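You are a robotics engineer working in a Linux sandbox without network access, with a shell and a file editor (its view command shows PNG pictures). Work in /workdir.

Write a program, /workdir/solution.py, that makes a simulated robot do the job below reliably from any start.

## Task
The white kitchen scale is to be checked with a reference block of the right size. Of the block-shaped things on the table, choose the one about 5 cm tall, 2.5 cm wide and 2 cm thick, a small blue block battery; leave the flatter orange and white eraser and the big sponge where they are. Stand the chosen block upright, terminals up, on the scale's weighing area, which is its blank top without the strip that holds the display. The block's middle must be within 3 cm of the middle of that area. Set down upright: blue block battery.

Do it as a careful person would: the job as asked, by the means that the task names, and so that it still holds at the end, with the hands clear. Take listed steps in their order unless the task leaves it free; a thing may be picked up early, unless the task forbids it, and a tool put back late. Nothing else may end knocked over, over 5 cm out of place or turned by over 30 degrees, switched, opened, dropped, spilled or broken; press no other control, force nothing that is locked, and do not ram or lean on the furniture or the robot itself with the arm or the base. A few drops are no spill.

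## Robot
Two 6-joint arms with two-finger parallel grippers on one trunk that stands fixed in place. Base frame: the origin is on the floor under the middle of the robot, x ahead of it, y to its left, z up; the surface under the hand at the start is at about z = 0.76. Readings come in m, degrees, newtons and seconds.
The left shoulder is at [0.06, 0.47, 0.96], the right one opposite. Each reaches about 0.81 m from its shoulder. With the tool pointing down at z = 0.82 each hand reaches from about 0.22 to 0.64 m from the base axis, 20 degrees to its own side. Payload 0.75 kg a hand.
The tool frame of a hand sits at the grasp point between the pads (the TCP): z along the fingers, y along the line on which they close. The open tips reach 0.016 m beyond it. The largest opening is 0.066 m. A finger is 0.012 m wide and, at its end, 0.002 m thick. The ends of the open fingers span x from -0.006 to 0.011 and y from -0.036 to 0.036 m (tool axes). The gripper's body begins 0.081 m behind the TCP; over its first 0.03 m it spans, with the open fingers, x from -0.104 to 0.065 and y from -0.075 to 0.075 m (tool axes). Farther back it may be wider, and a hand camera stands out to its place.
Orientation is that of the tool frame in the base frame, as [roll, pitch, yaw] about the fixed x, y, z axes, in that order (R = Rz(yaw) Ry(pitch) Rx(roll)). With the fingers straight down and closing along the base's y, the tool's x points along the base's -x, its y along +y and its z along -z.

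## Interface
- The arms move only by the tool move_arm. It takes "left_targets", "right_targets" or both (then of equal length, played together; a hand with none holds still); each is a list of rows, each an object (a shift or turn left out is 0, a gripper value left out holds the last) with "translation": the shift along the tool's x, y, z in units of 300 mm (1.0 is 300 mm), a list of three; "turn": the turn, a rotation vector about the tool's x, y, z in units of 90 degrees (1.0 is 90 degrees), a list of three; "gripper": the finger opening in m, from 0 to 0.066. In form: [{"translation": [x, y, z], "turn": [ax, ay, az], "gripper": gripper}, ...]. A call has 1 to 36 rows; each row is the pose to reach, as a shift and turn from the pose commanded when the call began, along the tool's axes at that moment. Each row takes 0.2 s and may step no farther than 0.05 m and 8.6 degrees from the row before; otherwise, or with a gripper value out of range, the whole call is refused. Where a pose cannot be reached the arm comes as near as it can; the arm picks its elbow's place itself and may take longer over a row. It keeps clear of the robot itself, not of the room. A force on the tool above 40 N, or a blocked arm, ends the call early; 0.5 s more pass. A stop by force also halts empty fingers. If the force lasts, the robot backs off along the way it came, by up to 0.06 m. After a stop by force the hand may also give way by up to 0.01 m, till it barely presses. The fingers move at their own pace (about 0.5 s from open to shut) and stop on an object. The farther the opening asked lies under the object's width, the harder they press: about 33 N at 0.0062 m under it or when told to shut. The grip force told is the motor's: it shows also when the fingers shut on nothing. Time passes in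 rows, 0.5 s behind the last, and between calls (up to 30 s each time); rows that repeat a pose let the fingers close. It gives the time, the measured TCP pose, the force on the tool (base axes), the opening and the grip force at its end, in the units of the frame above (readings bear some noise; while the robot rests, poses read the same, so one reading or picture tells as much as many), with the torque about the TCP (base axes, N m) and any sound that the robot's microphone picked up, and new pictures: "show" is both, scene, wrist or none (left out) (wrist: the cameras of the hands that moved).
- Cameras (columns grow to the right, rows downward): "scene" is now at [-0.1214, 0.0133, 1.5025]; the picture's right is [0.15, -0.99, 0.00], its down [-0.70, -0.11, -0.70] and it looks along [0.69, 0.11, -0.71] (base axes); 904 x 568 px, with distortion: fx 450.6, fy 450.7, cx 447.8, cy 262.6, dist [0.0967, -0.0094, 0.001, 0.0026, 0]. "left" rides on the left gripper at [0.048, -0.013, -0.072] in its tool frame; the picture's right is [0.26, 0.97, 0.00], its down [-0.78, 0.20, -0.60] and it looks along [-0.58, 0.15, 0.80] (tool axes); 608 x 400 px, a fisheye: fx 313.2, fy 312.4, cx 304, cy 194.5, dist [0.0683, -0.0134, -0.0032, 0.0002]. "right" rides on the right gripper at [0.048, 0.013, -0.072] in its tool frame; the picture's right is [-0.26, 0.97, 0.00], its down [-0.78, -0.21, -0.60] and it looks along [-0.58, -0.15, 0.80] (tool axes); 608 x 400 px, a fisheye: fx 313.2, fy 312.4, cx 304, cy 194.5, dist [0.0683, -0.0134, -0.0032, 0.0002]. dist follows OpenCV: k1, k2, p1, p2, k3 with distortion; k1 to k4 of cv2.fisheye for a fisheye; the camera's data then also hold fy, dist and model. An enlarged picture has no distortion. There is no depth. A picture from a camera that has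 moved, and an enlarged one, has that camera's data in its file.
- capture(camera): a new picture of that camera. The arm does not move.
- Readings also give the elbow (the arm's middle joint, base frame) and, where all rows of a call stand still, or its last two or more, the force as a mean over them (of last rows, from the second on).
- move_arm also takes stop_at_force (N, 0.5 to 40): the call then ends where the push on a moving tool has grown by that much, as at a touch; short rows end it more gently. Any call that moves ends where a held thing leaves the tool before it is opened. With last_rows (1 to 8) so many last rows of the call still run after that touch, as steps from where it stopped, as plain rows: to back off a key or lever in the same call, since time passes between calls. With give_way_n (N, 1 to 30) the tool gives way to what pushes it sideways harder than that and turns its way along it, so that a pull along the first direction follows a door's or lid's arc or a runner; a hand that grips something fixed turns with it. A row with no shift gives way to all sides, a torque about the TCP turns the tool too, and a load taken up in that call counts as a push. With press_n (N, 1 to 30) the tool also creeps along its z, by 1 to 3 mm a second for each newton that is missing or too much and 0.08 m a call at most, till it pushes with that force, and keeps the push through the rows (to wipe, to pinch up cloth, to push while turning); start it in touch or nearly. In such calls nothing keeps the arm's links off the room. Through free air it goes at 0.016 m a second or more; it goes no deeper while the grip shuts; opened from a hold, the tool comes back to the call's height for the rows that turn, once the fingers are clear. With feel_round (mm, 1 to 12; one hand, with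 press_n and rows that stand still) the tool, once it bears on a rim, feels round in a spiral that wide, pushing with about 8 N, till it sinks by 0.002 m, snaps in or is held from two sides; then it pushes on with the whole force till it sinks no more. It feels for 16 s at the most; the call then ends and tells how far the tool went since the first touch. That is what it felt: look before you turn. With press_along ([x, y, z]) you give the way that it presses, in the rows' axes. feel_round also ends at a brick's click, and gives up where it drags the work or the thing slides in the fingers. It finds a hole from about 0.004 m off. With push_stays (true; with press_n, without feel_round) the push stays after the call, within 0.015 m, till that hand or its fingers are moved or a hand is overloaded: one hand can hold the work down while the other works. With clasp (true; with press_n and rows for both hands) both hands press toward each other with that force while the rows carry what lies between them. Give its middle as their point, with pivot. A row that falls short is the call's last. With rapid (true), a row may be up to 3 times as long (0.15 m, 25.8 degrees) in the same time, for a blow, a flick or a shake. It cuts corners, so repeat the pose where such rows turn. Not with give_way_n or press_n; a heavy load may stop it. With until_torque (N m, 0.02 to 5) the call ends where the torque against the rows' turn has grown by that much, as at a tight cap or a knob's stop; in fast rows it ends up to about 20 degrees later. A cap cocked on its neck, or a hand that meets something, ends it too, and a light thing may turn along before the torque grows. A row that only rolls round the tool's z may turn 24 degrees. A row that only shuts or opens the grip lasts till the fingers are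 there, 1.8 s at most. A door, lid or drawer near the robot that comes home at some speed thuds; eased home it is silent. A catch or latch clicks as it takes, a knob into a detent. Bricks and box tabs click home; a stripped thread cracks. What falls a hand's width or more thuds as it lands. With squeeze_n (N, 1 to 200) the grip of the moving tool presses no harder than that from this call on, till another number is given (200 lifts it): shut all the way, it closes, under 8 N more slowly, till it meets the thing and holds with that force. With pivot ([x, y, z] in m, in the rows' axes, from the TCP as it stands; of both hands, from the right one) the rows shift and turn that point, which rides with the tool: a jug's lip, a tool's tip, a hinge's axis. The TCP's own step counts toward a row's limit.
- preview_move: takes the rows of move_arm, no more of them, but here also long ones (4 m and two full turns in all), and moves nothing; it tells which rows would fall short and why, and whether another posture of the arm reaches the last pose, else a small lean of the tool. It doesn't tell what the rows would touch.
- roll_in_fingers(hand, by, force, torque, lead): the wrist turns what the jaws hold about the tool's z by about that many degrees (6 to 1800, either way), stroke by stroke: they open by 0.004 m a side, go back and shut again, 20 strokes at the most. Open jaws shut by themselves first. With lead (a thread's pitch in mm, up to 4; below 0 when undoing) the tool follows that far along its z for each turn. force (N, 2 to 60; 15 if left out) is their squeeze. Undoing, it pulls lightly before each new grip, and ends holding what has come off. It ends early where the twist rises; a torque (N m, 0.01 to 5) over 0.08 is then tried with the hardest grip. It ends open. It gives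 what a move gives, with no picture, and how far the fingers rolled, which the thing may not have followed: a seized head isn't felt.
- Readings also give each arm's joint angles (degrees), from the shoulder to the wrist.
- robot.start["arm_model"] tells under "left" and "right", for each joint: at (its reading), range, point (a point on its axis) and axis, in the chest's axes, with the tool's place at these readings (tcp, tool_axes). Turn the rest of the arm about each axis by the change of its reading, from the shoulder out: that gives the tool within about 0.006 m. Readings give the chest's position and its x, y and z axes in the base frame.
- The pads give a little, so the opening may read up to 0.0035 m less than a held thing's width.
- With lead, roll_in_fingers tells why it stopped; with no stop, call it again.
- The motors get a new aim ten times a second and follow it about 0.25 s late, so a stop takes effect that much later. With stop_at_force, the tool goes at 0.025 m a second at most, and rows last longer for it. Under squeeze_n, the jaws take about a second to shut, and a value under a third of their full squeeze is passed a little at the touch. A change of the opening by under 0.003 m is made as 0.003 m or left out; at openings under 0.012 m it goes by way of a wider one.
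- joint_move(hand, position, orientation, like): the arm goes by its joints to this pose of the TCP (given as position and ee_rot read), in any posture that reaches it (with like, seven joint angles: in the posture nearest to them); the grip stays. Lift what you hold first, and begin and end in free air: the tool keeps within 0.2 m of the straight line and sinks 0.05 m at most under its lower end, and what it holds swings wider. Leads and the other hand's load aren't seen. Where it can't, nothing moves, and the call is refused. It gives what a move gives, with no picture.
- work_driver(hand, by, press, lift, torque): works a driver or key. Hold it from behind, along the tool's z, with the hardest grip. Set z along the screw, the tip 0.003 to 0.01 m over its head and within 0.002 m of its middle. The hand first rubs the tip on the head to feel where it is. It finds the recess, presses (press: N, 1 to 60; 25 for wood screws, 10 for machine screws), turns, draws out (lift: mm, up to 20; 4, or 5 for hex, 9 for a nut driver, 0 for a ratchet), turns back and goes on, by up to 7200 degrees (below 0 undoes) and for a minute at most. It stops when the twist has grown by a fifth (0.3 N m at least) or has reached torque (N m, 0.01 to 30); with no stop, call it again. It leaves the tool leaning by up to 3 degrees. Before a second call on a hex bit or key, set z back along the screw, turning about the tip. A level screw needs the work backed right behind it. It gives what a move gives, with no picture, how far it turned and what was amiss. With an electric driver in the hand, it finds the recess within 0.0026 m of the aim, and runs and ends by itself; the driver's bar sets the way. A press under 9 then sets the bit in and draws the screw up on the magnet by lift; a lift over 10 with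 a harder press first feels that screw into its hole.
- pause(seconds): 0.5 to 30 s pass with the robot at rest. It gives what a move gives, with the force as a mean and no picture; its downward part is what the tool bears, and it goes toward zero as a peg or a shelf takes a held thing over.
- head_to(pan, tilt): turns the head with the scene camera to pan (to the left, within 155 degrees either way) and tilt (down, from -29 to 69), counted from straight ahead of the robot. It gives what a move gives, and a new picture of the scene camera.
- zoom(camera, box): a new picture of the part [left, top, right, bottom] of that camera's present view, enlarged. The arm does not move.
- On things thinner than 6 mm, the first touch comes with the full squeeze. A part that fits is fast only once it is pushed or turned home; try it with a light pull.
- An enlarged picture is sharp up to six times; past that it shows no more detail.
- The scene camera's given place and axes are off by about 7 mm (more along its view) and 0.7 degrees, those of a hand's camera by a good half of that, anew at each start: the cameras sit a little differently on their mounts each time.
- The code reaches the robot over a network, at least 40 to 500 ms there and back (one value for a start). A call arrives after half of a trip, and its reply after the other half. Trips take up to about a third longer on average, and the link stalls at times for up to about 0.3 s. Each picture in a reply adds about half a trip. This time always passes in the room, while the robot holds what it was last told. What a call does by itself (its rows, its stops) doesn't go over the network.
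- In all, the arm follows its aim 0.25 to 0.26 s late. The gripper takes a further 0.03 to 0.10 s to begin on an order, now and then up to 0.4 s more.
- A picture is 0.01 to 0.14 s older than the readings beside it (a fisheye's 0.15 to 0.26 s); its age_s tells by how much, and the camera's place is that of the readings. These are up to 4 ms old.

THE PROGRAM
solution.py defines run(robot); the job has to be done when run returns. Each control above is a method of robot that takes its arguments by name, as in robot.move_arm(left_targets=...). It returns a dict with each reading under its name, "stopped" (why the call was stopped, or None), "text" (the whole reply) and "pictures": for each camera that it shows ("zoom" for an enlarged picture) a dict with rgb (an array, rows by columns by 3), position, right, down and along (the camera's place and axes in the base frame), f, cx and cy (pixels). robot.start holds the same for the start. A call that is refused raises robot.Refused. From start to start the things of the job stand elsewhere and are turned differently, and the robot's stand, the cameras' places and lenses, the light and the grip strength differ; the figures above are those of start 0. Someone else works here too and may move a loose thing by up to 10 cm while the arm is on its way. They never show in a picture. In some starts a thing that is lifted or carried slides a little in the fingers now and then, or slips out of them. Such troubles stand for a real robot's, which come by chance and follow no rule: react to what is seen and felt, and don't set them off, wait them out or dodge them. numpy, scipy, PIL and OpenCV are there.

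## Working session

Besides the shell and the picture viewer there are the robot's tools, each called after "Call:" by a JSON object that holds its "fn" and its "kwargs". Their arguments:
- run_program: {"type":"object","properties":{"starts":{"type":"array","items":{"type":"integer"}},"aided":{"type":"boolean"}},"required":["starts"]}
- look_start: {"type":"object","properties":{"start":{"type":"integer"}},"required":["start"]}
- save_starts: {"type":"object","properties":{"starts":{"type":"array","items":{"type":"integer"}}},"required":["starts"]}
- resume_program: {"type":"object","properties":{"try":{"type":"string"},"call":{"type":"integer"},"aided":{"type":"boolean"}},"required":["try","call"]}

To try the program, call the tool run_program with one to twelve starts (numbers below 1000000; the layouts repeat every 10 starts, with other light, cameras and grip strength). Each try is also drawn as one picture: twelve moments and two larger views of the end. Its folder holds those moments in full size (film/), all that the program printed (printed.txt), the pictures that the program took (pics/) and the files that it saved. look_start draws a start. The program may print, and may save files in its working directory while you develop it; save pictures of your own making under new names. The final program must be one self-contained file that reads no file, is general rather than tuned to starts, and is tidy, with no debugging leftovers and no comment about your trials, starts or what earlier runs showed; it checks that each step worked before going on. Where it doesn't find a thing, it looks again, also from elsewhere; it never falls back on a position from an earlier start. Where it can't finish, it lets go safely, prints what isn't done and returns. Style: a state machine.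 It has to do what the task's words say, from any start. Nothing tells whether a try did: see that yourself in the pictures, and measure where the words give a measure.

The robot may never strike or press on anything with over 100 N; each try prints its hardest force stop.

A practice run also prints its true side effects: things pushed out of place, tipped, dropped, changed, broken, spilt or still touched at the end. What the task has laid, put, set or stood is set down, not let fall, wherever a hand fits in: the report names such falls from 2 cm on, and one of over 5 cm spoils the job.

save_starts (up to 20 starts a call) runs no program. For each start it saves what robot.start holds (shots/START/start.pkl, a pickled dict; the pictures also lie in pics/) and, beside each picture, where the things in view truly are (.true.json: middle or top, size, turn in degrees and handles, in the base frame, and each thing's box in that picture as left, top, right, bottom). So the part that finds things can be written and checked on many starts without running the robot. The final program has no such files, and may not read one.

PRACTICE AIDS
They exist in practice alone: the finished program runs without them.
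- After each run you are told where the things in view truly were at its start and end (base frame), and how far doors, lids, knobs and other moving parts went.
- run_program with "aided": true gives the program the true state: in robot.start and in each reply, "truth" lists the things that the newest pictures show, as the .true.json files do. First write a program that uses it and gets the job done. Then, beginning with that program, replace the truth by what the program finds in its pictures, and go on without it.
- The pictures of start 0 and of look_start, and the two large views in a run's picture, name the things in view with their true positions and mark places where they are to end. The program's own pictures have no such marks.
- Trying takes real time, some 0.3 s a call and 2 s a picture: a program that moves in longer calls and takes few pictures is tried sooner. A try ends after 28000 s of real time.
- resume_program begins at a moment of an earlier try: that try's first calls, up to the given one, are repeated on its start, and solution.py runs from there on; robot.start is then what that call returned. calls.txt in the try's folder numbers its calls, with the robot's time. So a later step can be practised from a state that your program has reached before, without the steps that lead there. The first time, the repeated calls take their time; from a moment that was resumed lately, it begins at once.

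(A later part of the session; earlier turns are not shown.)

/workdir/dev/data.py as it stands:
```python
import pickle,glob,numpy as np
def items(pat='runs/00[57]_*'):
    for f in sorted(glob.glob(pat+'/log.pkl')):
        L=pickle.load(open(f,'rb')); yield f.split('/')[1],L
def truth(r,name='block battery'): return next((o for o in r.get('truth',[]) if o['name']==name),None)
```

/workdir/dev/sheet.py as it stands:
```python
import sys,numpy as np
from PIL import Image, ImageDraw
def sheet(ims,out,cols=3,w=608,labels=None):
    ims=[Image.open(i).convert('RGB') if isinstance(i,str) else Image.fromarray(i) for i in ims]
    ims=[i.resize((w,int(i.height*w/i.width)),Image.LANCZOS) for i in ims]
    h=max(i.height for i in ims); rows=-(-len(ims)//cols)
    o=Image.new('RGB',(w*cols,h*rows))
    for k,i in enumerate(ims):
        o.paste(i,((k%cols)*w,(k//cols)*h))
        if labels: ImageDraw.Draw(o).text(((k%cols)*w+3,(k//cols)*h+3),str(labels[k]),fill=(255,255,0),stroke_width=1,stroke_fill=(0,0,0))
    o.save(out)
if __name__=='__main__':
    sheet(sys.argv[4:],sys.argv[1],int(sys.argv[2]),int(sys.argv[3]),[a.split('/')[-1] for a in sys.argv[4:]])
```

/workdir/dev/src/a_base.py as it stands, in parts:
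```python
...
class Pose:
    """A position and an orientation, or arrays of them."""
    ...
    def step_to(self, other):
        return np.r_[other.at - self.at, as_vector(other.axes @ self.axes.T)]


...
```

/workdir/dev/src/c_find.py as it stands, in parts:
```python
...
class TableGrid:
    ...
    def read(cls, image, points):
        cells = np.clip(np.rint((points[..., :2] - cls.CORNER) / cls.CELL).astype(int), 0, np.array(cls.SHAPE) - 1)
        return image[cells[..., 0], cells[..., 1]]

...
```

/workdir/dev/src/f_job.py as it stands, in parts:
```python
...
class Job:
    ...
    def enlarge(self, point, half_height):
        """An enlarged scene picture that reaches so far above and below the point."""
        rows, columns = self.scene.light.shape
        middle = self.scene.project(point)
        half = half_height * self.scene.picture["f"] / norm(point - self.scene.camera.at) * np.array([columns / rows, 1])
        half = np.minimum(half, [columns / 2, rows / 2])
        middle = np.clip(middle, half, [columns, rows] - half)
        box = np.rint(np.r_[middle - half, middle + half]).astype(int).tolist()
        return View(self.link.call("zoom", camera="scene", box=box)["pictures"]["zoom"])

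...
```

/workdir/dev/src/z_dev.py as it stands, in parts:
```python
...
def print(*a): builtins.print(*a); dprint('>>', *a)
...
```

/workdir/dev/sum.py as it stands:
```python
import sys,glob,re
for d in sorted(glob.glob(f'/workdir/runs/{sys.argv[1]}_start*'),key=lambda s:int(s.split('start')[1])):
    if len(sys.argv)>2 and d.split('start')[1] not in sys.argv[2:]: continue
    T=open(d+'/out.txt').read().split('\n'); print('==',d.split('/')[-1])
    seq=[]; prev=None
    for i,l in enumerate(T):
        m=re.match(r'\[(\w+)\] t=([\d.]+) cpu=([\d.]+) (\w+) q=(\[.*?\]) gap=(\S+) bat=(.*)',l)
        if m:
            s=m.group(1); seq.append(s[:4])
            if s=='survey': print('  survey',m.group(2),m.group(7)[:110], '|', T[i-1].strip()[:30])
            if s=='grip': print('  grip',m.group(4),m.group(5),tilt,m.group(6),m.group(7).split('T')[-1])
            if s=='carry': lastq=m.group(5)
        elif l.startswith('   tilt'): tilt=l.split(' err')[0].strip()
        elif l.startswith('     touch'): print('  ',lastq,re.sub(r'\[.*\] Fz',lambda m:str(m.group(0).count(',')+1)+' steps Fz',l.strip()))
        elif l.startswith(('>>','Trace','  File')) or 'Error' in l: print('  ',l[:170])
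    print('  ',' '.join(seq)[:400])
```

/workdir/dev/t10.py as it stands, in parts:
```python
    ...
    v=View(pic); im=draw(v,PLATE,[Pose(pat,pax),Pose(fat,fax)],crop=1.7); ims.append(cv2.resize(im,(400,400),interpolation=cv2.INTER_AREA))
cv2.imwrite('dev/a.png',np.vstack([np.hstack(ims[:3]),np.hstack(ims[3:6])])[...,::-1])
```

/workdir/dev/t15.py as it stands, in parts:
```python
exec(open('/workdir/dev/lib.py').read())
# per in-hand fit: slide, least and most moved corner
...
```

Call:
{"fn": "run_program", "kwargs": {"starts": [0,1,5,6], "aided": true}}

```text
start 0: the program ran to its end; ended at 161 s after 124 calls; force stops 0; side effects: none; picture: runs/013_start0/film.png
truly, at the start (base frame, m): block battery middle [0.379, 0.098, 0.784], turned -36.0 degrees; kitchen scale pan top [0.438, -0.05, 0.778], turned -90.0 degrees; kitchen scale tare button middle [0.334, -0.105, 0.779], slid to -0.0 (shut 0.0, open 0.002); pencil eraser middle [0.37, 0.23, 0.766], turned -90.0 degrees; kitchen scale middle [0.42, -0.05, 0.769], turned -90.0 degrees; sponge middle [0.43, 0.35, 0.776]; teddy card middle [0.588, 0.261, 0.762], turned -92.0 degrees; battery card middle [0.589, 0.292, 0.762], turned -91.0 degrees; tomato card middle [0.622, 0.258, 0.762], turned -105.0 degrees; light bulb card middle [0.59, -0.165, 0.762], turned -57.0 degrees; banana peel card middle [0.595, -0.025, 0.762], turned -59.0 degrees; cracked cup card middle [0.625, -0.095, 0.762], turned -89.0 degrees; bottle card middle [0.635, -0.235, 0.762], turned -119.0 degrees; apple core card middle [0.6, -0.3, 0.762], turned -82.0 degrees; cigarette end card middle [0.725, 0.23, 0.762], turned -121.0 degrees; toothbrush card middle [0.685, -0.155, 0.762], turned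 -99.0 degrees
truly, at the end (base frame, m): block battery middle [0.452, -0.057, 0.802], turned 71.0 degrees; kitchen scale pan top [0.438, -0.05, 0.778], turned -90.0 degrees; sponge middle [0.43, 0.35, 0.776]; pencil eraser middle [0.37, 0.23, 0.766], turned -90.0 degrees; battery card middle [0.589, 0.292, 0.762], turned -91.0 degrees; kitchen scale tare button middle [0.334, -0.105, 0.779], slid to -0.0 (shut 0.0, open 0.002); apple core card middle [0.6, -0.3, 0.762], turned -82.0 degrees; teddy card middle [0.588, 0.261, 0.762], turned -92.0 degrees; tomato card middle [0.622, 0.258, 0.762], turned -105.0 degrees; fish bone card middle [0.671, -0.427, 0.763], turned -83.0 degrees; plaster card middle [0.671, -0.476, 0.763], turned -89.0 degrees
truly, parts that move: kitchen scale tare button slides from 0 (shut) to 2 (open) mm: -0 at the start, -0 to -0 on the way, -0 at the end
Done: the battery stands on the scale, 16 mm from the middle of the weighing area.

start 1: the program ran to its end; ended at 154 s after 118 calls; force stops 0; side effects: none; picture: runs/013_start1/film.png
truly, at the start (base frame, m): block battery middle [0.42, 0.166, 0.784], turned 85.0 degrees; kitchen scale pan top [0.438, -0.05, 0.778], turned -90.0 degrees; sponge middle [0.43, 0.35, 0.776]; pencil eraser middle [0.37, 0.23, 0.766], turned -90.0 degrees; teddy card middle [0.588, 0.261, 0.762], turned -92.0 degrees; battery card middle [0.589, 0.292, 0.762], turned -91.0 degrees; tomato card middle [0.622, 0.258, 0.762], turned -105.0 degrees; kitchen scale tare button middle [0.334, -0.105, 0.779], slid to -0.0 (shut 0.0, open 0.002); kitchen scale middle [0.42, -0.05, 0.769], turned -90.0 degrees; cigarette end card middle [0.725, 0.23, 0.762], turned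 -121.0 degrees; green recycling bin middle [0.775, 0.297, 0.785], turned -139.0 degrees; banana peel card middle [0.595, -0.025, 0.762], turned -59.0 degrees; red hazardous waste bin middle [0.823, 0.329, 0.785], turned -152.0 degrees
truly, at the end (base frame, m): block battery middle [0.433, -0.057, 0.802], turned 78.0 degrees; kitchen scale pan top [0.438, -0.05, 0.778], turned -90.0 degrees; sponge middle [0.43, 0.35, 0.776]; pencil eraser middle [0.37, 0.23, 0.766], turned -90.0 degrees; kitchen scale tare button middle [0.334, -0.105, 0.779], slid to -0.0 (shut 0.0, open 0.002); battery card middle [0.589, 0.292, 0.762], turned -91.0 degrees; apple core card middle [0.6, -0.3, 0.762], turned -82.0 degrees; teddy card middle [0.588, 0.261, 0.762], turned -92.0 degrees; tomato card middle [0.622, 0.258, 0.762], turned -105.0 degrees; fish bone card middle [0.671, -0.427, 0.763], turned -83.0 degrees; plaster card middle [0.671, -0.476, 0.763], turned -89.0 degrees
truly, parts that move: kitchen scale tare button slides from 0 (shut) to 2 (open) mm: -0 at the start, -0 to -0 on the way, -0 at the end
Done: the battery stands on the scale, 9 mm from the middle of the weighing area.

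start 5: the program ran to its end; ended at 113 s after 80 calls; force stops 0; side effects: none; picture: runs/013_start5/film.png
truly, at the start (base frame, m): block battery middle [0.421, 0.17, 0.784], turned -112.0 degrees; kitchen scale pan top [0.438, -0.15, 0.778], turned -90.0 degrees; kitchen scale tare button middle [0.334, -0.205, 0.779], slid to -0.0 (shut 0.0, open 0.002); pencil eraser middle [0.37, 0.13, 0.766], turned -90.0 degrees; kitchen scale middle [0.42, -0.15, 0.769], turned -90.0 degrees; sponge middle [0.43, 0.25, 0.776]; banana peel card middle [0.595, -0.125, 0.762], turned -59.0 degrees; teddy card middle [0.588, 0.161, 0.762], turned -92.0 degrees; battery card middle [0.589, 0.192, 0.762], turned -91.0 degrees; light bulb card middle [0.59, -0.265, 0.762], turned -57.0 degrees; tomato card middle [0.622, 0.158, 0.762], turned -105.0 degrees; cracked cup card middle [0.625, -0.195, 0.762], turned -89.0 degrees
truly, at the end (base frame, m): block battery middle [0.438, -0.153, 0.802], turned -93.0 degrees; kitchen scale pan top [0.438, -0.15, 0.778], turned -90.0 degrees; sponge middle [0.43, 0.25, 0.776]; kitchen scale tare button middle [0.334, -0.205, 0.779], slid to -0.0 (shut 0.0, open 0.002); kitchen scale middle [0.42, -0.15, 0.769], turned -90.0 degrees; apple core card middle [0.6, -0.4, 0.762], turned -82.0 degrees; pencil eraser middle [0.37, 0.13, 0.766], turned -90.0 degrees; light bulb card middle [0.59, -0.265, 0.762], turned -57.0 degrees; bottle card middle [0.635, -0.335, 0.762], turned -119.0 degrees; battery card middle [0.589, 0.192, 0.762], turned -91.0 degrees
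truly, parts that move: kitchen scale tare button slides from 0 (shut) to 2 (open) mm: -0 at the start, -0 to -0 on the way, -0 at the end
Done: the battery stands on the scale, 4 mm from the middle of the weighing area.

start 6: the program ran to its end; ended at 489 s after 276 calls; force stops 1, the hardest at 40 N; side effects: block battery tipped; picture: runs/013_start6/film.png
truly, at the start (base frame, m): block battery middle [0.46, 0.092, 0.784], turned 137.0 degrees; kitchen scale pan top [0.438, -0.15, 0.778], turned -90.0 degrees; pencil eraser middle [0.37, 0.13, 0.766], turned -90.0 degrees; kitchen scale tare button middle [0.334, -0.205, 0.779], slid to -0.0 (shut 0.0, open 0.002); kitchen scale middle [0.42, -0.15, 0.769], turned -90.0 degrees; sponge middle [0.43, 0.25, 0.776]; teddy card middle [0.588, 0.161, 0.762], turned -92.0 degrees; light bulb card middle [0.59, -0.265, 0.762], turned -57.0 degrees; banana peel card middle [0.595, -0.125, 0.762], turned -59.0 degrees; battery card middle [0.589, 0.192, 0.762], turned -91.0 degrees; cracked cup card middle [0.625, -0.195, 0.762], turned -89.0 degrees; tomato card middle [0.622, 0.158, 0.762], turned -105.0 degrees; bottle card middle [0.635, -0.335, 0.762], turned -119.0 degrees; apple core card middle [0.6, -0.4, 0.762], turned -82.0 degrees; toothbrush card middle [0.685, -0.255, 0.762], turned -99.0 degrees
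truly, at the end (base frame, m): block battery middle [0.379, -0.138, 0.787], turned 169.0 degrees; kitchen scale pan top [0.437, -0.15, 0.778], turned -90.0 degrees; sponge middle [0.43, 0.25, 0.776]; kitchen scale tare button middle [0.333, -0.205, 0.779], slid to -0.0 (shut 0.0, open 0.002); kitchen scale middle [0.419, -0.15, 0.769], turned -90.0 degrees; apple core card middle [0.6, -0.4, 0.762], turned -82.0 degrees; pencil eraser middle [0.37, 0.13, 0.766], turned -90.0 degrees; light bulb card middle [0.59, -0.265, 0.762], turned -57.0 degrees; bottle card middle [0.635, -0.335, 0.762], turned -119.0 degrees; battery card middle [0.589, 0.192, 0.762], turned -91.0 degrees; fish bone card middle [0.671, -0.527, 0.763], turned -83.0 degrees
truly, parts that move: kitchen scale tare button slides from 0 (shut) to 2 (open) mm: -0 at the start, -0 to -0 on the way, -0 at the end
Setback in approach: the hand camera does not see the battery where it was
Setback in grip: the hand camera does not see the battery where it was
Setback in approach: the hand camera does not see the battery where it was
Setback in line_up: the hand camera does not see the battery where it was
Setback in grip: the battery is not between the fingers
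Setback in grip: stopped in row 1 (right hand): the force on the tool passed its limit at 40 N (the readings are from after the stop); the commanded pose is now the measured one
Setback in approach: the hand camera does not see the battery where it was
Setback in line_up: the hand camera does not see the battery where it was
Setback in grip: the hand camera does not see the battery where it was
Setback in grip: the fingers have not shut on the battery
Setback in approach: the hand camera does not see the battery where it was
Setback in grip: the fingers have not shut on the battery
Setback in grip: the hand camera does not see the battery where it was
Not done: the battery has not been stood on the scale's weighing area; grip: the hand camera does not see the battery where it was
```

```bash
cd /workdir && python3 dev/sum.py 013 0 1 5; sed -n '/STAGED/,$p' runs/013_start6/out.txt | cut -c1-230 | head -70
```

```text
== 013_start0
  survey 4.5 [379, 106, 783] x-37 z[0.0, -0.0, 1.0] T[0.379, 0.098, 0.784] y-36.0 t0 | mismatch 98 alt 293
  grip left [-49, 46, 85, 5, 36, -27] tilt 15 cam-low w 17 at [0. 0. 3.] 0.0165 [0.379, 0.099, 0.784] y-33.0 t0
  survey 43.4 [374, 99, 768] x-11 z[-0.19, -0.98, -0.0] T[0.374, 0.089, 0.769] y-11.0 t90 | mismatch 123 alt 165
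  grip right [53, 66, 52, 31, 29, 126] tilt 38 mount-low w 26 at [ 0.  11.1 11.5] 0.0252 [0.43, 0.085, 0.769] y-11.0 t90
   [63, 62, 57, -56, 68, 105] touch want 812 got 817 8 steps Fz [4, 5, 8, 9, 3] T[0.467, -0.069, 0.803] y67.0 t4
  survey 106.1 [466, -64, 801] x67 z[0.0, -0.0, 1.0] T[0.467, -0.07, 0.802] y68.0 t0 | mismatch 40 alt 161
  grip right [44, 60, 51, 5, 61, 152] tilt 8 mount-low w 17 at [0. 0. 3.] 0.0165 [0.464, -0.069, 0.803] y67.0 t0
   [45, 58, 51, 7, 63, 150] touch want 807 got 807 10 steps Fz [5, 5, 8, 10, 2] T[0.453, -0.057, 0.803] y70.0 t3
  survey 159.2 [451, -51, 801] x70 z[0.0, -0.0, 1.0] T[0.452, -0.057, 0.802] y71.0 t0 | mismatch 26 alt 147
   >> Done: the battery stands on the scale, 16 mm from the middle of the weighing area.
   surv judg plan cali plan appr line grip surv judg plan cali plan appr line grip carr carr set_ with surv judg plan appr line grip carr carr set_ with surv judg
== 013_start1
  survey 4.8 [438, 166, 783] x84 z[0.0, 0.0, 1.0] T[0.42, 0.166, 0.784] y85.0 t0 | mismatch 34 alt 151
  grip left [-48, 62, 56, 18, 84, 39] tilt 30 mount-low w 17 at [0. 0. 3.] 0.0163 [0.423, 0.166, 0.784] y85.0 t0
  survey 44.6 [463, 81, 773] x26 z[0.53, -0.84, -0.0] T[0.446, 0.081, 0.773] y-53.0 t90 | mismatch 167 alt 189
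  grip left [-43, 63, 48, -5, 69, 15] tilt 0 mount-low w 17 at [10.  0.  3.] 0.0166 [0.448, 0.081, 0.773] y67.0 t90
   [-42, 56, 58, -4, 67, 106] touch want 784 got 788 8 steps Fz [3, 4, 6, 8, 4] T[0.447, 0.103, 0.774] y39.0 t88
  survey 99.8 [468, 104, 773] x-63 z[-0.87, -0.5, -0.0] T[0.448, 0.103, 0.773] y-150.0 t90 | mismatch 38 alt 122
  grip left [-56, 61, 64, 40, 64, -111] tilt 38 cam-low w 17 at [7.9 0.  9.1] 0.0166 [0.448, 0.105, 0.773] y171.0 t90
   [-43, 65, 43, -46, 56, -103] touch want 815 got 819 7 steps Fz [5, 5, 6, 8, 4] T[0.433, -0.058, 0.804] y79.0 t6
  survey 152.7 [450, -59, 801] x79 z[-0.0, -0.0, 1.0] T[0.433, -0.057, 0.802] y78.0 t0 | mismatch -14 alt 108
   >> Done: the battery stands on the scale, 9 mm from the middle of the weighing area.
   surv judg plan cali plan appr line grip surv judg plan appr line grip carr carr set_ with surv judg plan appr line grip carr carr carr carr set_ with surv judg
== 013_start5
  survey 4.5 [432, 176, 783] x-113 z[-0.0, -0.01, 1.0] T[0.421, 0.17, 0.784] y-112.0 t0 | mismatch 95 alt 300
  grip left [-40, 48, 78, 3, 54, 74] tilt 0 mount-low w 17 at [0. 0. 3.] 0.0166 [0.42, 0.17, 0.784] y-112.0 t0
  survey 58.6 [449, -30, 783] x-72 z[-0.0, -0.0, 1.0] T[0.442, -0.035, 0.784] y-72.0 t0 | mismatch 194 alt 395
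  grip right [47, 66, 46, 10, 60, -71] tilt 15 cam-low w 17 at [0. 0. 3.] 0.0168 [0.443, -0.035, 0.784] y-77.0 t1
   [38, 46, 75, 10, 51, -66] touch want 803 got 799 10 steps Fz [3, 5, 9, 9, 2] T[0.438, -0.153, 0.802] y-93.0 t1
  survey 110.8 [443, -147, 801] x-94 z[-0.01, -0.0, 1.0] T[0.438, -0.153, 0.802] y-93.0 t0 | mismatch 63 alt 302
   >> Done: the battery stands on the scale, 4 mm from the middle of the weighing area.
   surv judg plan cali plan appr line grip surv judg plan cali plan appr line grip carr carr set_ with surv judg
STAGED [436, -124, 823] x163 z[0.27, 0.48, 0.84]
     move n=14 z=1029.7 e=[-0.7 -0.  -0.5] dq=[ 0.2 -0.4  0.4 -0.2 -0.3  0.1]
     mismatch 67 alt 75 
[survey] t=42.6 cpu=2.8 right q=[11, -6, 103, 0, 84, -1] gap=0.0655 bat=[428, -104, 791] x118 z[0.22, 0.98, 0.0] T[0.436, -0.105, 0.787] y169.0 t90
   scale [417, -148, 776] x1 z[0.0, 0.0, 1.0] [0.42, -0.15, 0.769]
[judge] t=42.6 cpu=0.0 right q=[11, -6, 103, 0, 84, -1] gap=0.0655 bat=[428, -104, 791] x118 z[0.22, 0.98, 0.0] T[0.436, -0.105, 0.787] y169.0 t90
[plan] t=42.6 cpu=0.1 left q=[-11, -5, 103, 0, 84, 0] gap=0.0659 bat=[428, -104, 791] x118 z[0.22, 0.98, 0.0] T[0.436, -0.105, 0.787] y169.0 t90
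   tilt 45 cam-low w 17 at [-9.9  0.  12.9] err [0. 0. 0. 0. 0. 0.] [0. 0. 0.]
     move n=15 z=986.7 e=[ 0.7 -0.2  1.2] dq=[ 0.2  0.1 -0.3 -0.2  0.4 -0.1]
     fit plate d=[ -2.3   9.2 -11.8] [ 1.1  1.5 -0.9] seen 1.00 m 0.80 -> [415, -138, 764] x-0 z[0.03, -0.02, 1.0] 
[calibrate] t=50.8 cpu=1.4 left q=[-60, 33, 64, 0, 62, 0] gap=0.0659 bat=[428, -104, 791] x118 z[0.22, 0.98, 0.0] T[0.436, -0.105, 0.787] y169.0 t90
[plan] t=50.8 cpu=0.1 left q=[-60, 33, 64, 0, 62, 0] gap=0.0659 bat=[428, -104, 791] x118 z[0.22, 0.98, 0.0] T[0.436, -0.105, 0.787] y169.0 t90
   tilt 45 mount-low w 17 at [-9.9  0.  12.9] err [-0.4 -0.5 -0.3  0.7 -0.7 -1.1] [-3.1 -1.7  0.2]
     move n=23 z=851.0 e=[ 0.2 -0.2  0.4] dq=[-0.1 -0.   0.1 -0.1 -0.2 -0.1]
     fit bat d=[-22.5  -8.8  30.1] [-0.7  0.4  0.3] seen 0.84 m 0.51 -> [406, -113, 821] x-140 z[0.21, 0.98, -0.01] T[0.395, -0.139, 0.787] y170.0 t90
[approach] t=60.2 cpu=0.7 left q=[-42, 65, 45, -49, 57, -96] gap=0.0659 bat=[428, -104, 791] x118 z[0.22, 0.98, 0.0] T[0.395, -0.139, 0.787] y170.0 t90
   tilt 45 mount-low w 17 at [-9.9  0.  12.9] err [-0.4 -0.5 -0.3  0.7 -0.7 -1.1] [-3.1 -1.7  0.2]
>> Setback in approach: the hand camera does not see the battery where it was
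[recover] t=60.2 cpu=0.0 left q=[-42, 65, 45, -49, 57, -96] gap=0.0659 bat=[428, -104, 791] x118 z[0.22, 0.98, 0.0] T[0.395, -0.139, 0.787] y170.0 t90
     move n=6 z=897.5 e=[ 0.6  1.  -0.6] dq=[0.1 0.1 0.  0.2 0.2 0.1]
[withdraw] t=63.2 cpu=0.0 left q=[-38, 57, 51, -48, 61, -95] gap=0.0659 bat=[428, -104, 791] x118 z[0.22, 0.98, 0.0] T[0.395, -0.139, 0.787] y170.0 t90
     move n=23 z=1029.8 e=[-0.9  0.3 -0.4] dq=[-0.1 -0.3  0.4  0.1 -0.1 -0.3]
     mismatch 98 alt 103 
[survey] t=70.8 cpu=2.5 left q=[-11, -6, 103, 0, 84, 0] gap=0.0659 bat=[388, -139, 791] x-159 z[0.24, 0.97, -0.0] T[0.395, -0.139, 0.787] y170.0 t90
   scale [417, -148, 776] x1 z[0.0, 0.0, 1.0] [0.42, -0.15, 0.769]
[judge] t=70.8 cpu=0.0 left q=[-11, -6, 103, 0, 84, 0] gap=0.0659 bat=[388, -139, 791] x-159 z[0.24, 0.97, -0.0] T[0.395, -0.139, 0.787] y170.0 t90
[plan] t=70.8 cpu=0.1 left q=[-11, -6, 103, 0, 84, 0] gap=0.0659 bat=[388, -139, 791] x-159 z[0.24, 0.97, -0.0] T[0.395, -0.139, 0.787] y170.0 t90
   tilt 45 cam-low w 17 at [-9.9  0.  12.9] err [-0.4 -0.5 -0.3  0.7 -0.7 -1.1] [-3.1 -1.7  0.2]
     move n=19 z=847.9 e=[-2.1  0.4 -2.5] dq=[-0.2 -0.1  0.5  0.1 -0.1  0.1]
     fit bat d=[ 2.5 -0.6  2.6] [-0.3 -0.2  1.4] seen 1.00 m 0.62 -> [390, -139, 794] x-74 z[0.21, 0.98, -0.01] T[0.395, -0.139, 0.787] y170.0 t90
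     mismatch 267 alt 397 [266.6 397.2 399.5 279.7]
[approach] t=79.8 cpu=0.6 left q=[-47, 65, 46, -49, 53, 82] gap=0.0659 bat=[388, -139, 791] x-159 z[0.24, 0.97, -0.0] T[0.395, -0.139, 0.787] y170.0 t90
   tilt 45 cam-low w 17 at [-9.9  0.  12.9] err [-0.6 -0.3 -0.3  1.  -0.7 -1.4] [-3.5 -0.9  0.1]
     move n=2 z=834.5 e=[-1.4 -0.6 -0.6] dq=[-0.1 -0.   0.1 -0.1  0.1 -0.1]
     fit bat d=[ 1.1  0.1 -0.6] [-0.  -0.1  0.1] seen 1.00 m 0.59 -> [389, -138, 791] x-13 z[0.21, 0.98, -0.0] T[0.395, -0.139, 0.787] y170.0 t90
[line_up] t=82.0 cpu=0.5 left q=[-48, 67, 43, -49, 51, 80] gap=0.0659 bat=[388, -139, 791] x-159 z[0.24, 0.97, -0.0] T[0.395, -0.139, 0.787] y170.0 t90
     move n=4 z=803.6 e=[2.9 1.8 3. ] dq=[ 0.3 -0.3 -0.2  0.2  0.5 -0.2]
     fit bat d=[ 0.9 -0.  -0.7] [-0.  -0.   0.3] seen 1.00 m 0.42 -> [390, -138, 790] x-11 z[0.21, 0.98, 0.0] T[0.395, -0.14, 0.787] y170.0 t90
[grip] t=85.7 cpu=0.4 left q=[-50, 77, 30, -46, 52, 75] gap=0.0531 bat=[388, -139, 791] x-159 z[0.24, 0.97, -0.0] T[0.395, -0.14, 0.787] y170.0 t90
>> Setback in grip: the hand camera does not see the battery where it was
[recover] t=85.7 cpu=0.0 left q=[-50, 77, 30, -46, 52, 75] gap=0.0531 bat=[388, -139, 791] x-159 z[0.24, 0.97, -0.0] T[0.395, -0.14, 0.787] y170.0 t90
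     move n=6 z=848.5 e=[ 1.  -0.8 -2. ] dq=[-0.   0.3 -0.  -0.3 -0.3  0.6]
[withdraw] t=88.5 cpu=0.0 left q=[-47, 66, 44, -48, 52, 80] gap=0.0531 bat=[388, -139, 791] x-159 z[0.24, 0.97, -0.0] T[0.395, -0.14, 0.787] y170.0 t90
     move n=19 z=1033.3 e=[0.9 0.3 3.1] dq=[ 0.1 -0.3 -0.3 -0.   0.1  0.2]
     mismatch 97 alt 102 
[survey] t=96.6 cpu=2.6 left q=[-11, -6, 103, 0, 84, 1] gap=0.0659 bat=[388, -139, 791] x-156 z[0.23, 0.97, -0.0] T[0.395, -0.14, 0.787] y170.0 t90
   scale [417, -148, 776] x1 z[0.0, 0.0, 1.0] [0.42, -0.15, 0.769]
[judge] t=96.6 cpu=0.0 left q=[-11, -6, 103, 0, 84, 1] gap=0.0659 bat=[388, -139, 791] x-156 z[0.23, 0.97, -0.0] T[0.395, -0.14, 0.787] y170.0 t90
[plan] t=96.6 cpu=0.2 left q=[-11, -6, 103, 0, 84, 1] gap=0.0659 bat=[388, -139, 791] x-156 z[0.23, 0.97, -0.0] T[0.395, -0.14, 0.787] y170.0 t90
   tilt 45 mount-low w 17 at [-9.9  0.  12.9] err [-0.6 -0.3 -0.3  1.  -0.7 -1.4] [-3.5 -0.9  0.1]
     move n=24 z=847.1 e=[-0.4  1.2 -3.3] dq=[ 0.   0.1  0.2  0.2  0.1 -0.1]
     fit bat d=[ 7.8 -1.2  1.4] [-0.2 -0.3  2.4] seen 1.00 m 0.48 -> [395, -140, 792] x-60 z[0.19, 0.98, -0.0] T[0.395, -0.14, 0.787] y170.0 t90
[approach] t=105.8 cpu=0.5 left q=[-47, 65, 46, -49, 54, -98] gap=0.0659 bat=[388, -139, 791] x-156 z[0.23, 0.97, -0.0] T[0.395, -0.14, 0.787] y170.0 t90
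   tilt 45 mount-low w 17 at [-9.9  0.  12.9] err [-0.6 -0.3 -0.3  1.  -0.7 -1.4] [-3.5 -0.9  0.1]
>> Setback in approach: the hand camera does not see the battery where it was
[recover] t=105.8 cpu=0.0 left q=[-47, 65, 46, -49, 54, -98] gap=0.0659 bat=[388, -139, 791] x-156 z[0.23, 0.97, -0.0] T[0.395, -0.14, 0.787] y170.0 t90
     move n=6 z=890.8 e=[ 0.3 -0.2 -3.3] dq=[-0.   0.2  0.2 -0.2 -0.4  0.3]
[withdraw] t=108.7 cpu=0.0 left q=[-43, 57, 53, -48, 57, -97] gap=0.0659 bat=[388, -139, 791] x-156 z[0.23, 0.97, -0.0] T[0.395, -0.14, 0.787] y170.0 t90
     move n=23 z=1032.8 e=[1.2 0.6 2.6] dq=[ 0.1 -0.  -0.6  0.2  0.4 -0.3]
     mismatch 97 alt 102 
[survey] t=116.3 cpu=2.6 left q=[-11, -5, 103, 0, 84, 1] gap=0.0659 bat=[388, -139, 791] x-156 z[0.23, 0.97, -0.0] T[0.395, -0.14, 0.787] y170.0 t90
   scale [417, -148, 776] x1 z[0.0, 0.0, 1.0] [0.42, -0.15, 0.769]
[judge] t=116.3 cpu=0.0 left q=[-11, -5, 103, 0, 84, 1] gap=0.0659 bat=[388, -139, 791] x-156 z[0.23, 0.97, -0.0] T[0.395, -0.14, 0.787] y170.0 t90
[plan] t=116.3 cpu=0.1 left q=[-11, -5, 103, 0, 84, 1] gap=0.0659 bat=[388, -139, 791] x-156 z[0.23, 0.97, -0.0] T[0.395, -0.14, 0.787] y170.0 t90
   tilt 45 cam-low w 17 at [-9.9  0.  12.9] err [-0.6 -0.3 -0.3  1.  -0.7 -1.4] [-3.5 -0.9  0.1]
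     move n=19 z=849.0 e=[ 1.3 -0.5 -1.3] dq=[ 0.   0.3 -0.4  0.4 -0.  -0.4]
     fit bat d=[-1.8 -3.7  6.4] [-0.2  0.2  1.9] seen 1.00 m 0.63 -> [386, -143, 797] x-145 z[0.2, 0.98, -0.01] T[0.395, -0.14, 0.787] y170.0 t90
     mismatch 295 alt 361 [294.5 361.  361.  343.7]
[approach] t=125.5 cpu=0.7 left q=[-47, 65, 45, -48, 53, 82] gap=0.0659 bat=[388, -139, 791] x-156 z[0.23, 0.97, -0.0] T[0.395, -0.14, 0.787] y170.0 t90
   tilt 45 cam-low w 17 at [-9.9  0.  12.9] err [-0.4 -0.1 -0.2  1.4 -0.7 -1.1] [-3.5 -0.3 -0.1]
```

```bash
cd /workdir && cat > dev/t16.py <<'EOF'
exec(open('/workdir/dev/lib.py').read())
d=sys.argv[1]; L=pickle.load(open(f'runs/{d}/log.pkl','rb'))
ims=[]; on=False
for k,(m,t,kw,r) in enumerate(L):
    if t=='stage': on=True
    if not on and any(x[1]=='stage' for x in L): continue
    for n,p in r.get('pictures',{}).items():
        if n=='scene' or (n=='zoom' and p['f']<2500): continue
        if t=='calibrate': continue
        im=p['rgb']; h,w=im.shape[:2]; im=im[:,(w-h)//2:(w+h)//2]
        im=cv2.resize(im,(320,320),interpolation=cv2.INTER_AREA); cv2.putText(im,f'{k} {t} {n}',(4,16),0,.5,(0,255,0),1); ims.append(im)
a=int(sys.argv[2]) if len(sys.argv)>2 else 0
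ims=ims[a:a+12]
while len(ims)%4: ims.append(ims[0]*0)
cv2.imwrite('dev/a.png',np.vstack([np.hstack(ims[i:i+4]) for i in range(0,len(ims),4)])[...,::-1])
EOF
python3 dev/t16.py 013_start6
```

```text
(no output)
```

View /workdir/dev/a.png

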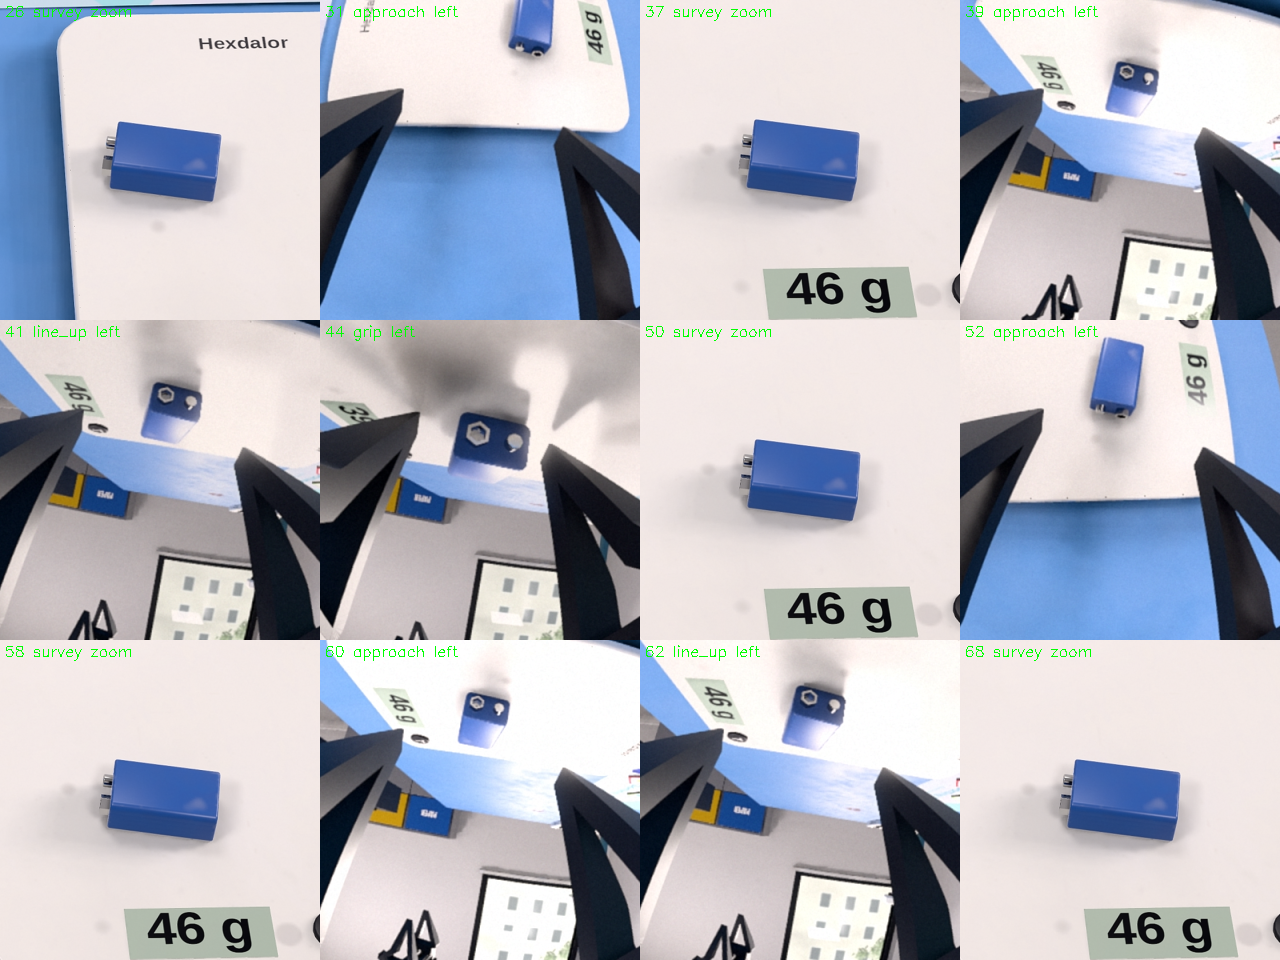

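```bash
cd /workdir && sed -n '/STAGED/,$p' runs/013_start0/out.txt | grep -v "move n=" | cut -c1-210 | head -50; grep -h "mismatch.*\[" runs/01[123]_start*/out.txt | grep -v start6 | awk '{printf "%s %s | ", $2,$4}'
```

```text
STAGED [385, 91, 805] x-27 z[0.19, -0.55, 0.82]
     mismatch 123 alt 165 
[survey] t=43.4 cpu=2.7 left q=[-11, -5, 103, 0, 83, 0] gap=0.0655 bat=[374, 99, 768] x-11 z[-0.19, -0.98, -0.0] T[0.374, 0.089, 0.769] y-11.0 t90
   scale [419, -43, 776] x-0 z[0.0, 0.0, 1.0] [0.42, -0.05, 0.769]
[judge] t=43.4 cpu=0.0 left q=[-11, -5, 103, 0, 83, 0] gap=0.0655 bat=[374, 99, 768] x-11 z[-0.19, -0.98, -0.0] T[0.374, 0.089, 0.769] y-11.0 t90
[plan] t=43.4 cpu=0.1 right q=[11, -5, 103, 0, 84, -1] gap=0.0661 bat=[374, 99, 768] x-11 z[-0.19, -0.98, -0.0] T[0.374, 0.089, 0.769] y-11.0 t90
   tilt 38 mount-low w 26 at [ 0.  11.1 11.5] err [0. 0. 0. 0. 0. 0.] [0. 0. 0.]
     fit plate d=[-1.8 -3.2 10.1] [-0.5 -2.5  3.1] seen 1.00 m 0.72 -> [418, -47, 786] x3 z[-0.04, 0.01, 1.0] 
[calibrate] t=50.0 cpu=1.4 right q=[50, 4, 104, 0, 52, 1] gap=0.0661 bat=[374, 99, 768] x-11 z[-0.19, -0.98, -0.0] T[0.374, 0.089, 0.769] y-11.0 t90
[plan] t=50.0 cpu=0.1 right q=[50, 4, 104, 0, 52, 1] gap=0.0661 bat=[374, 99, 768] x-11 z[-0.19, -0.98, -0.0] T[0.374, 0.089, 0.769] y-11.0 t90
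   tilt 38 mount-low w 26 at [ 0.  11.1 11.5] err [-0.3  0.8  0.2  1.5  0.   2.4] [ 4.3  6.  -0.3]
     fit bat d=[40.9  1.3 -2.3] [ 0.9 -1.  -1. ] seen 1.00 m 0.93 -> [415, 100, 766] x-12 z[-0.21, -0.98, -0.02] T[0.43, 0.085, 0.769] y-11.0 t90
     mismatch 183 alt 220 [183.3 467.1 220.1 458.9]
[approach] t=61.1 cpu=0.8 right q=[55, 48, 76, 35, 25, 125] gap=0.0661 bat=[374, 99, 768] x-11 z[-0.19, -0.98, -0.0] T[0.43, 0.085, 0.769] y-11.0 t90
   tilt 38 mount-low w 26 at [ 0.  11.1 11.5] err [ 2.6  0.3  0.2 -1.6  1.4  7.2] [1.9 0.3 1. ]
     fit bat d=[ 9.8  1.9 -0.2] [0.  0.1 0.8] seen 1.00 m 0.92 -> [392, 106, 765] x-10 z[-0.17, -0.99, 0.01] T[0.43, 0.085, 0.769] y-11.0 t90
     fit bat d=[-0.3 -0.9  0.6] [-0.  -0.1 -0.2] seen 1.00 m 0.91 -> [391, 105, 766] x-10 z[-0.17, -0.98, 0.01] T[0.43, 0.085, 0.769] y-11.0 t90
[line_up] t=65.9 cpu=1.0 right q=[51, 57, 63, 35, 28, 121] gap=0.0661 bat=[374, 99, 768] x-11 z[-0.19, -0.98, -0.0] T[0.43, 0.085, 0.769] y-11.0 t90
     fit bat d=[-0.6  2.   0.7] [-0.1 -0.1 -0. ] seen 1.00 m 0.98 -> [391, 107, 767] x-10 z[-0.17, -0.98, 0.01] T[0.43, 0.085, 0.769] y-11.0 t90
     fit bat d=[ 0.1 -0.   0.2] [-0.1 -0.1 -0.1] seen 1.00 m 0.96 -> [391, 107, 767] x-10 z[-0.18, -0.98, 0.01] T[0.43, 0.085, 0.769] y-11.0 t90
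     fit bat d=[ 0.7 -0.1 -0.1] [-1.5 -0.2 -0.4] seen 1.00 m 0.85 -> [392, 107, 767] x-10 z[-0.18, -0.98, 0.04] T[0.43, 0.085, 0.769] y-11.0 t90
[grip] t=73.8 cpu=1.7 right q=[53, 66, 52, 31, 29, 126] gap=0.0252 bat=[374, 99, 768] x-11 z[-0.19, -0.98, -0.0] T[0.43, 0.085, 0.769] y-11.0 t90
     fit bat d=[ 0.4 -0.1  0.5] [ 0.5 -0.3 -0. ] seen 1.00 m 0.93 -> [391, 106, 829] x-10 z[-0.18, -0.98, 0.03] T[0.427, 0.085, 0.831] y-10.0 t90
[carry] t=76.8 cpu=1.3 right q=[53, 60, 52, 26, 35, 132] gap=0.0252 bat=[374, 99, 768] x-11 z[-0.19, -0.98, -0.0] T[0.427, 0.085, 0.831] y-10.0 t90
   goal [437, -44, 801] x70 z[0.0, 0.0, 1.0]
     fit bat d=[0.7 0.3 0.8] [-0.   0.3  0.1] seen 1.00 m 0.96 -> [438, -41, 825] x70 z[-0.02, -0.01, 1.0] T[0.466, -0.068, 0.822] y67.0 t4
[carry] t=84.7 cpu=1.5 right q=[63, 62, 57, -56, 68, 105] gap=0.0252 bat=[374, 99, 768] x-11 z[-0.19, -0.98, -0.0] T[0.466, -0.068, 0.822] y67.0 t4
   goal [437, -44, 801] x70 z[0.0, 0.0, 1.0]
     touch want 812 got 817 [824.5, 821.8, 819.3, 815.4, 815.2, 815.0, 814.9, 815.0] Fz [4, 5, 8, 9, 3] T[0.467, -0.069, 0.803] y67.0 t4
     fit bat d=[0.6 0.1 0.7] [-0.5 -0.7  0.1] seen 1.00 m 0.92 -> [439, -41, 806] x71 z[-0.05, 0.0, 1.0] T[0.467, -0.069, 0.803] y67.0 t4
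[set_down] t=95.5 cpu=0.5 right q=[64, 64, 57, -57, 67, 107] gap=0.0612 bat=[437, -44, 801] x70 z[0.0, 0.0, 1.0] T[0.467, -0.07, 0.802] y68.0 t0
[withdraw] t=97.7 cpu=0.0 right q=[68, 60, 58, -54, 73, 106] gap=0.0612 bat=[437, -44, 801] x70 z[0.0, 0.0, 1.0] T[0.467, -0.07, 0.802] y68.0 t0
     mismatch 40 alt 161 
[survey] t=106.1 cpu=2.9 right q=[11, -6, 103, 0, 83, -1] gap=0.0661 bat=[466, -64, 801] x67 z[0.0, -0.0, 1.0] T[0.467, -0.07, 0.802] y68.0 t0
   scale [419, -43, 776] x-0 z[0.0, 0.0, 1.0] [0.42, -0.05, 0.769]
[judge] t=106.1 cpu=0.0 right q=[11, -6, 103, 0, 83, -1] gap=0.0661 bat=[466, -64, 801] x67 z[0.0, -0.0, 1.0] T[0.467, -0.07, 0.802] y68.0 t0
[plan] t=106.1 cpu=0.8 right q=[11, -6, 103, 0, 83, -1] gap=0.0661 bat=[466, -64, 801] x67 z[0.0, -0.0, 1.0] T[0.467, -0.07, 0.802] y68.0 t0
   tilt 8 mount-low w 17 at [0. 0. 3.] err [ 2.6  0.3  0.2 -1.6  1.4  7.2] [1.9 0.3 1. ]
     fit bat d=[-19.5  12.3  -6.9] [-0.6  1.2 -0.5] seen 1.00 m 0.73 -> [446, -51, 794] x67 z[0.02, 0.01, 1.0] T[0.467, -0.07, 0.802] y68.0 t0
     mismatch 101 alt 192 [101.2 271.5 191.9 185.1]
[approach] t=117.8 cpu=1.5 right q=[41, 54, 49, 5, 68, 148] gap=0.0661 bat=[466, -64, 801] x67 z[0.0, -0.0, 1.0] T[0.467, -0.07, 0.802] y68.0 t0
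   tilt 8 mount-low w 17 at [0. 0. 3.] err [ 2.1  0.2 -0.4 -3.6  1.5  7. ] [ 3.  -1.3  0.8]
     fit bat d=[-3.6  0.8 -0.8] [-0.   0.3 -0.3] seen 1.00 m 0.80 -> [456, -60, 797] x67 z[-0.0, 0.02, 1.0] T[0.467, -0.07, 0.802] y68.0 t0
[line_up] t=121.3 cpu=0.6 right q=[43, 56, 50, 5, 66, 151] gap=0.0661 bat=[466, -64, 801] x67 z[0.0, -0.0, 1.0] T[0.467, -0.07, 0.802] y68.0 t0
     fit bat d=[-4.3  3.2  2.4] [-0.  -0.1  0.1] seen 1.00 m 0.56 -> [452, -57, 799] x67 z[-0.01, 0.02, 1.0] T[0.467, -0.07, 0.802] y68.0 t0
     fit bat d=[-0.1 -0.9  1.1] [0.1 0.1 0. ] seen 1.00 m 0.73 -> [452, -58, 801] x67 z[-0.01, 0.02, 1.0] T[0.467, -0.07, 0.802] y68.0 t0
     fit bat d=[-1.7  1.2  0.1] [-0.3  0.5 -0.2] seen 1.00 m 0.69 -> [450, -56, 801] x67 z[-0.01, 0.03, 1.0] T[0.464, -0.069, 0.803] y67.0 t0
[grip] t=128.8 cpu=1.3 right q=[44, 60, 51, 5, 61, 152] gap=0.0165 bat=[466, -64, 801] x67 z[0.0, -0.0, 1.0] T[0.464, -0.069, 0.803] y67.0 t0
     fit bat d=[-0.6 -0.6 -0.3] [-3.   1.7 -0.2] seen 1.00 m 0.66 -> [449, -56, 822] x66 z[0.02, 0.08, 1.0] T[0.464, -0.068, 0.824] y67.0 t1
[carry] t=130.8 cpu=1.3 right q=[44, 58, 50, 5, 63, 152] gap=0.0165 bat=[466, -64, 801] x67 z[0.0, -0.0, 1.0] T[0.464, -0.068, 0.824] y67.0 t1
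-23 150 | 11 199 | 27 152 | 19 146 | 142 249 | 35 139 | 204 251 | 3 120 | 84 360 | 51 122 | -28 147 | 14 153 | 115 253 | 183 220 | 101 192 | -27 150 | 341 349 | 78 178 | 32 165 | 48 218 | 50 116 | 267 397 | 295 361 | 537 551 | 520 523 | 627 645 | 366 374 | 520 521 | 541 558 | 326 328 | 
```

```bash
cd /workdir && python3 - <<'EOF'
exec(open('/workdir/dev/lib.py').read())
out=[]
for d in sorted(glob.glob('runs/01[0123]_start*')+glob.glob('runs/009_start*')):
    try: F=pickle.load(open(d+'/fits.pkl','rb'))
    except Exception as e: continue
    if d.endswith('013_start6'): continue
    s=[]
    for n,(tag,kind,k,cat,cax,pat,pax,fat,fax,seen,m) in enumerate(F):
        if tag=='approach': 
            st=Pose(pat,pax).step_to(Pose(fat,fax)); s.append(f'{st[:3]*1e3} r{np.degrees(norm(st[3:])):.0f} m{m:.2f}')
    print(d[5:],' | '.join(s))
EOF
```

```text
009_start0 [5.  0.1 1.2] r3 m0.92 | [1.  0.3 0.5] r1 m0.87
009_start5 [ -0.7 -12.7  -3.9] r1 m0.98 | [-0.6  0.6  0.4] r0 m1.00 | [-16.5   9.6   2.7] r4 m0.96 | [ 1.1 -0.3 -0.4] r0 m0.96 | [-8.1  0.7 -2.5] r2 m1.00 | [-1.  -0.2  1.1] r1 m0.99 | [-0.1 -0.2 -0.1] r0 m0.98 | [-0.2  0.2  0. ] r0 m0.98 | [3.6 2.1 6. ] r0 m0.95 | [ 0.1 -0.7  0.7] r0 m0.82 | [-0.2 -0.1  0.2] r0 m0.87 | [ 1.  -0.4  1. ] r0 m0.82 | [-1.7 -2.5  2.7] r1 m0.98 | [-0.2  0.1  0.5] r0 m0.92 | [-0.3 -0.7  0.4] r0 m0.94 | [ 0.1  0.5 -0.2] r0 m0.96 | [-24.3  -0.2  -3.4] r0 m0.76 | [-0.2 -0.5 -0.6] r0 m0.98
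010_start0 
011_start1 [-4.9 -2.9 -1.4] r1 m0.97
011_start11 [ 1.6  5.8 -7.2] r1 m0.88
011_start5 [-1.2  6.5  3.1] r1 m0.80 | [-12.   10.2   0.4] r0 m0.96
011_start9 [ 1.1 11.7 -8.7] r1 m0.79
012_start11 [ -3.3   6.8 -11.7] r3 m0.96
012_start2 [-0.1  9.2 -1.3] r3 m0.96
012_start3 [-9.8  7.9  2.5] r1 m0.93
012_start4 [-1.8 -0.  -1.8] r2 m0.90
012_start7 [ 0.7 -8.8  7.8] r1 m0.97
012_start9 [  6.4 -15.2   3.3] r1 m0.96 | [ 0.7 -0.2  5.8] r1 m0.92
013_start0 [5.2 0.  1. ] r4 m0.91 | [40.9  1.3 -2.3] r2 m0.93 | [-19.5  12.3  -6.9] r1 m0.73
013_start1 [-5.3 -3.5 -2.5] r1 m0.91 | [ 3.4  4.6 -2.2] r1 m0.98 | [-6.6  5.2 -1.1] r1 m0.94
013_start5 [-1.3  5.8  2.3] r1 m0.78 | [-15.1   8.3   2.6] r1 m0.88
```

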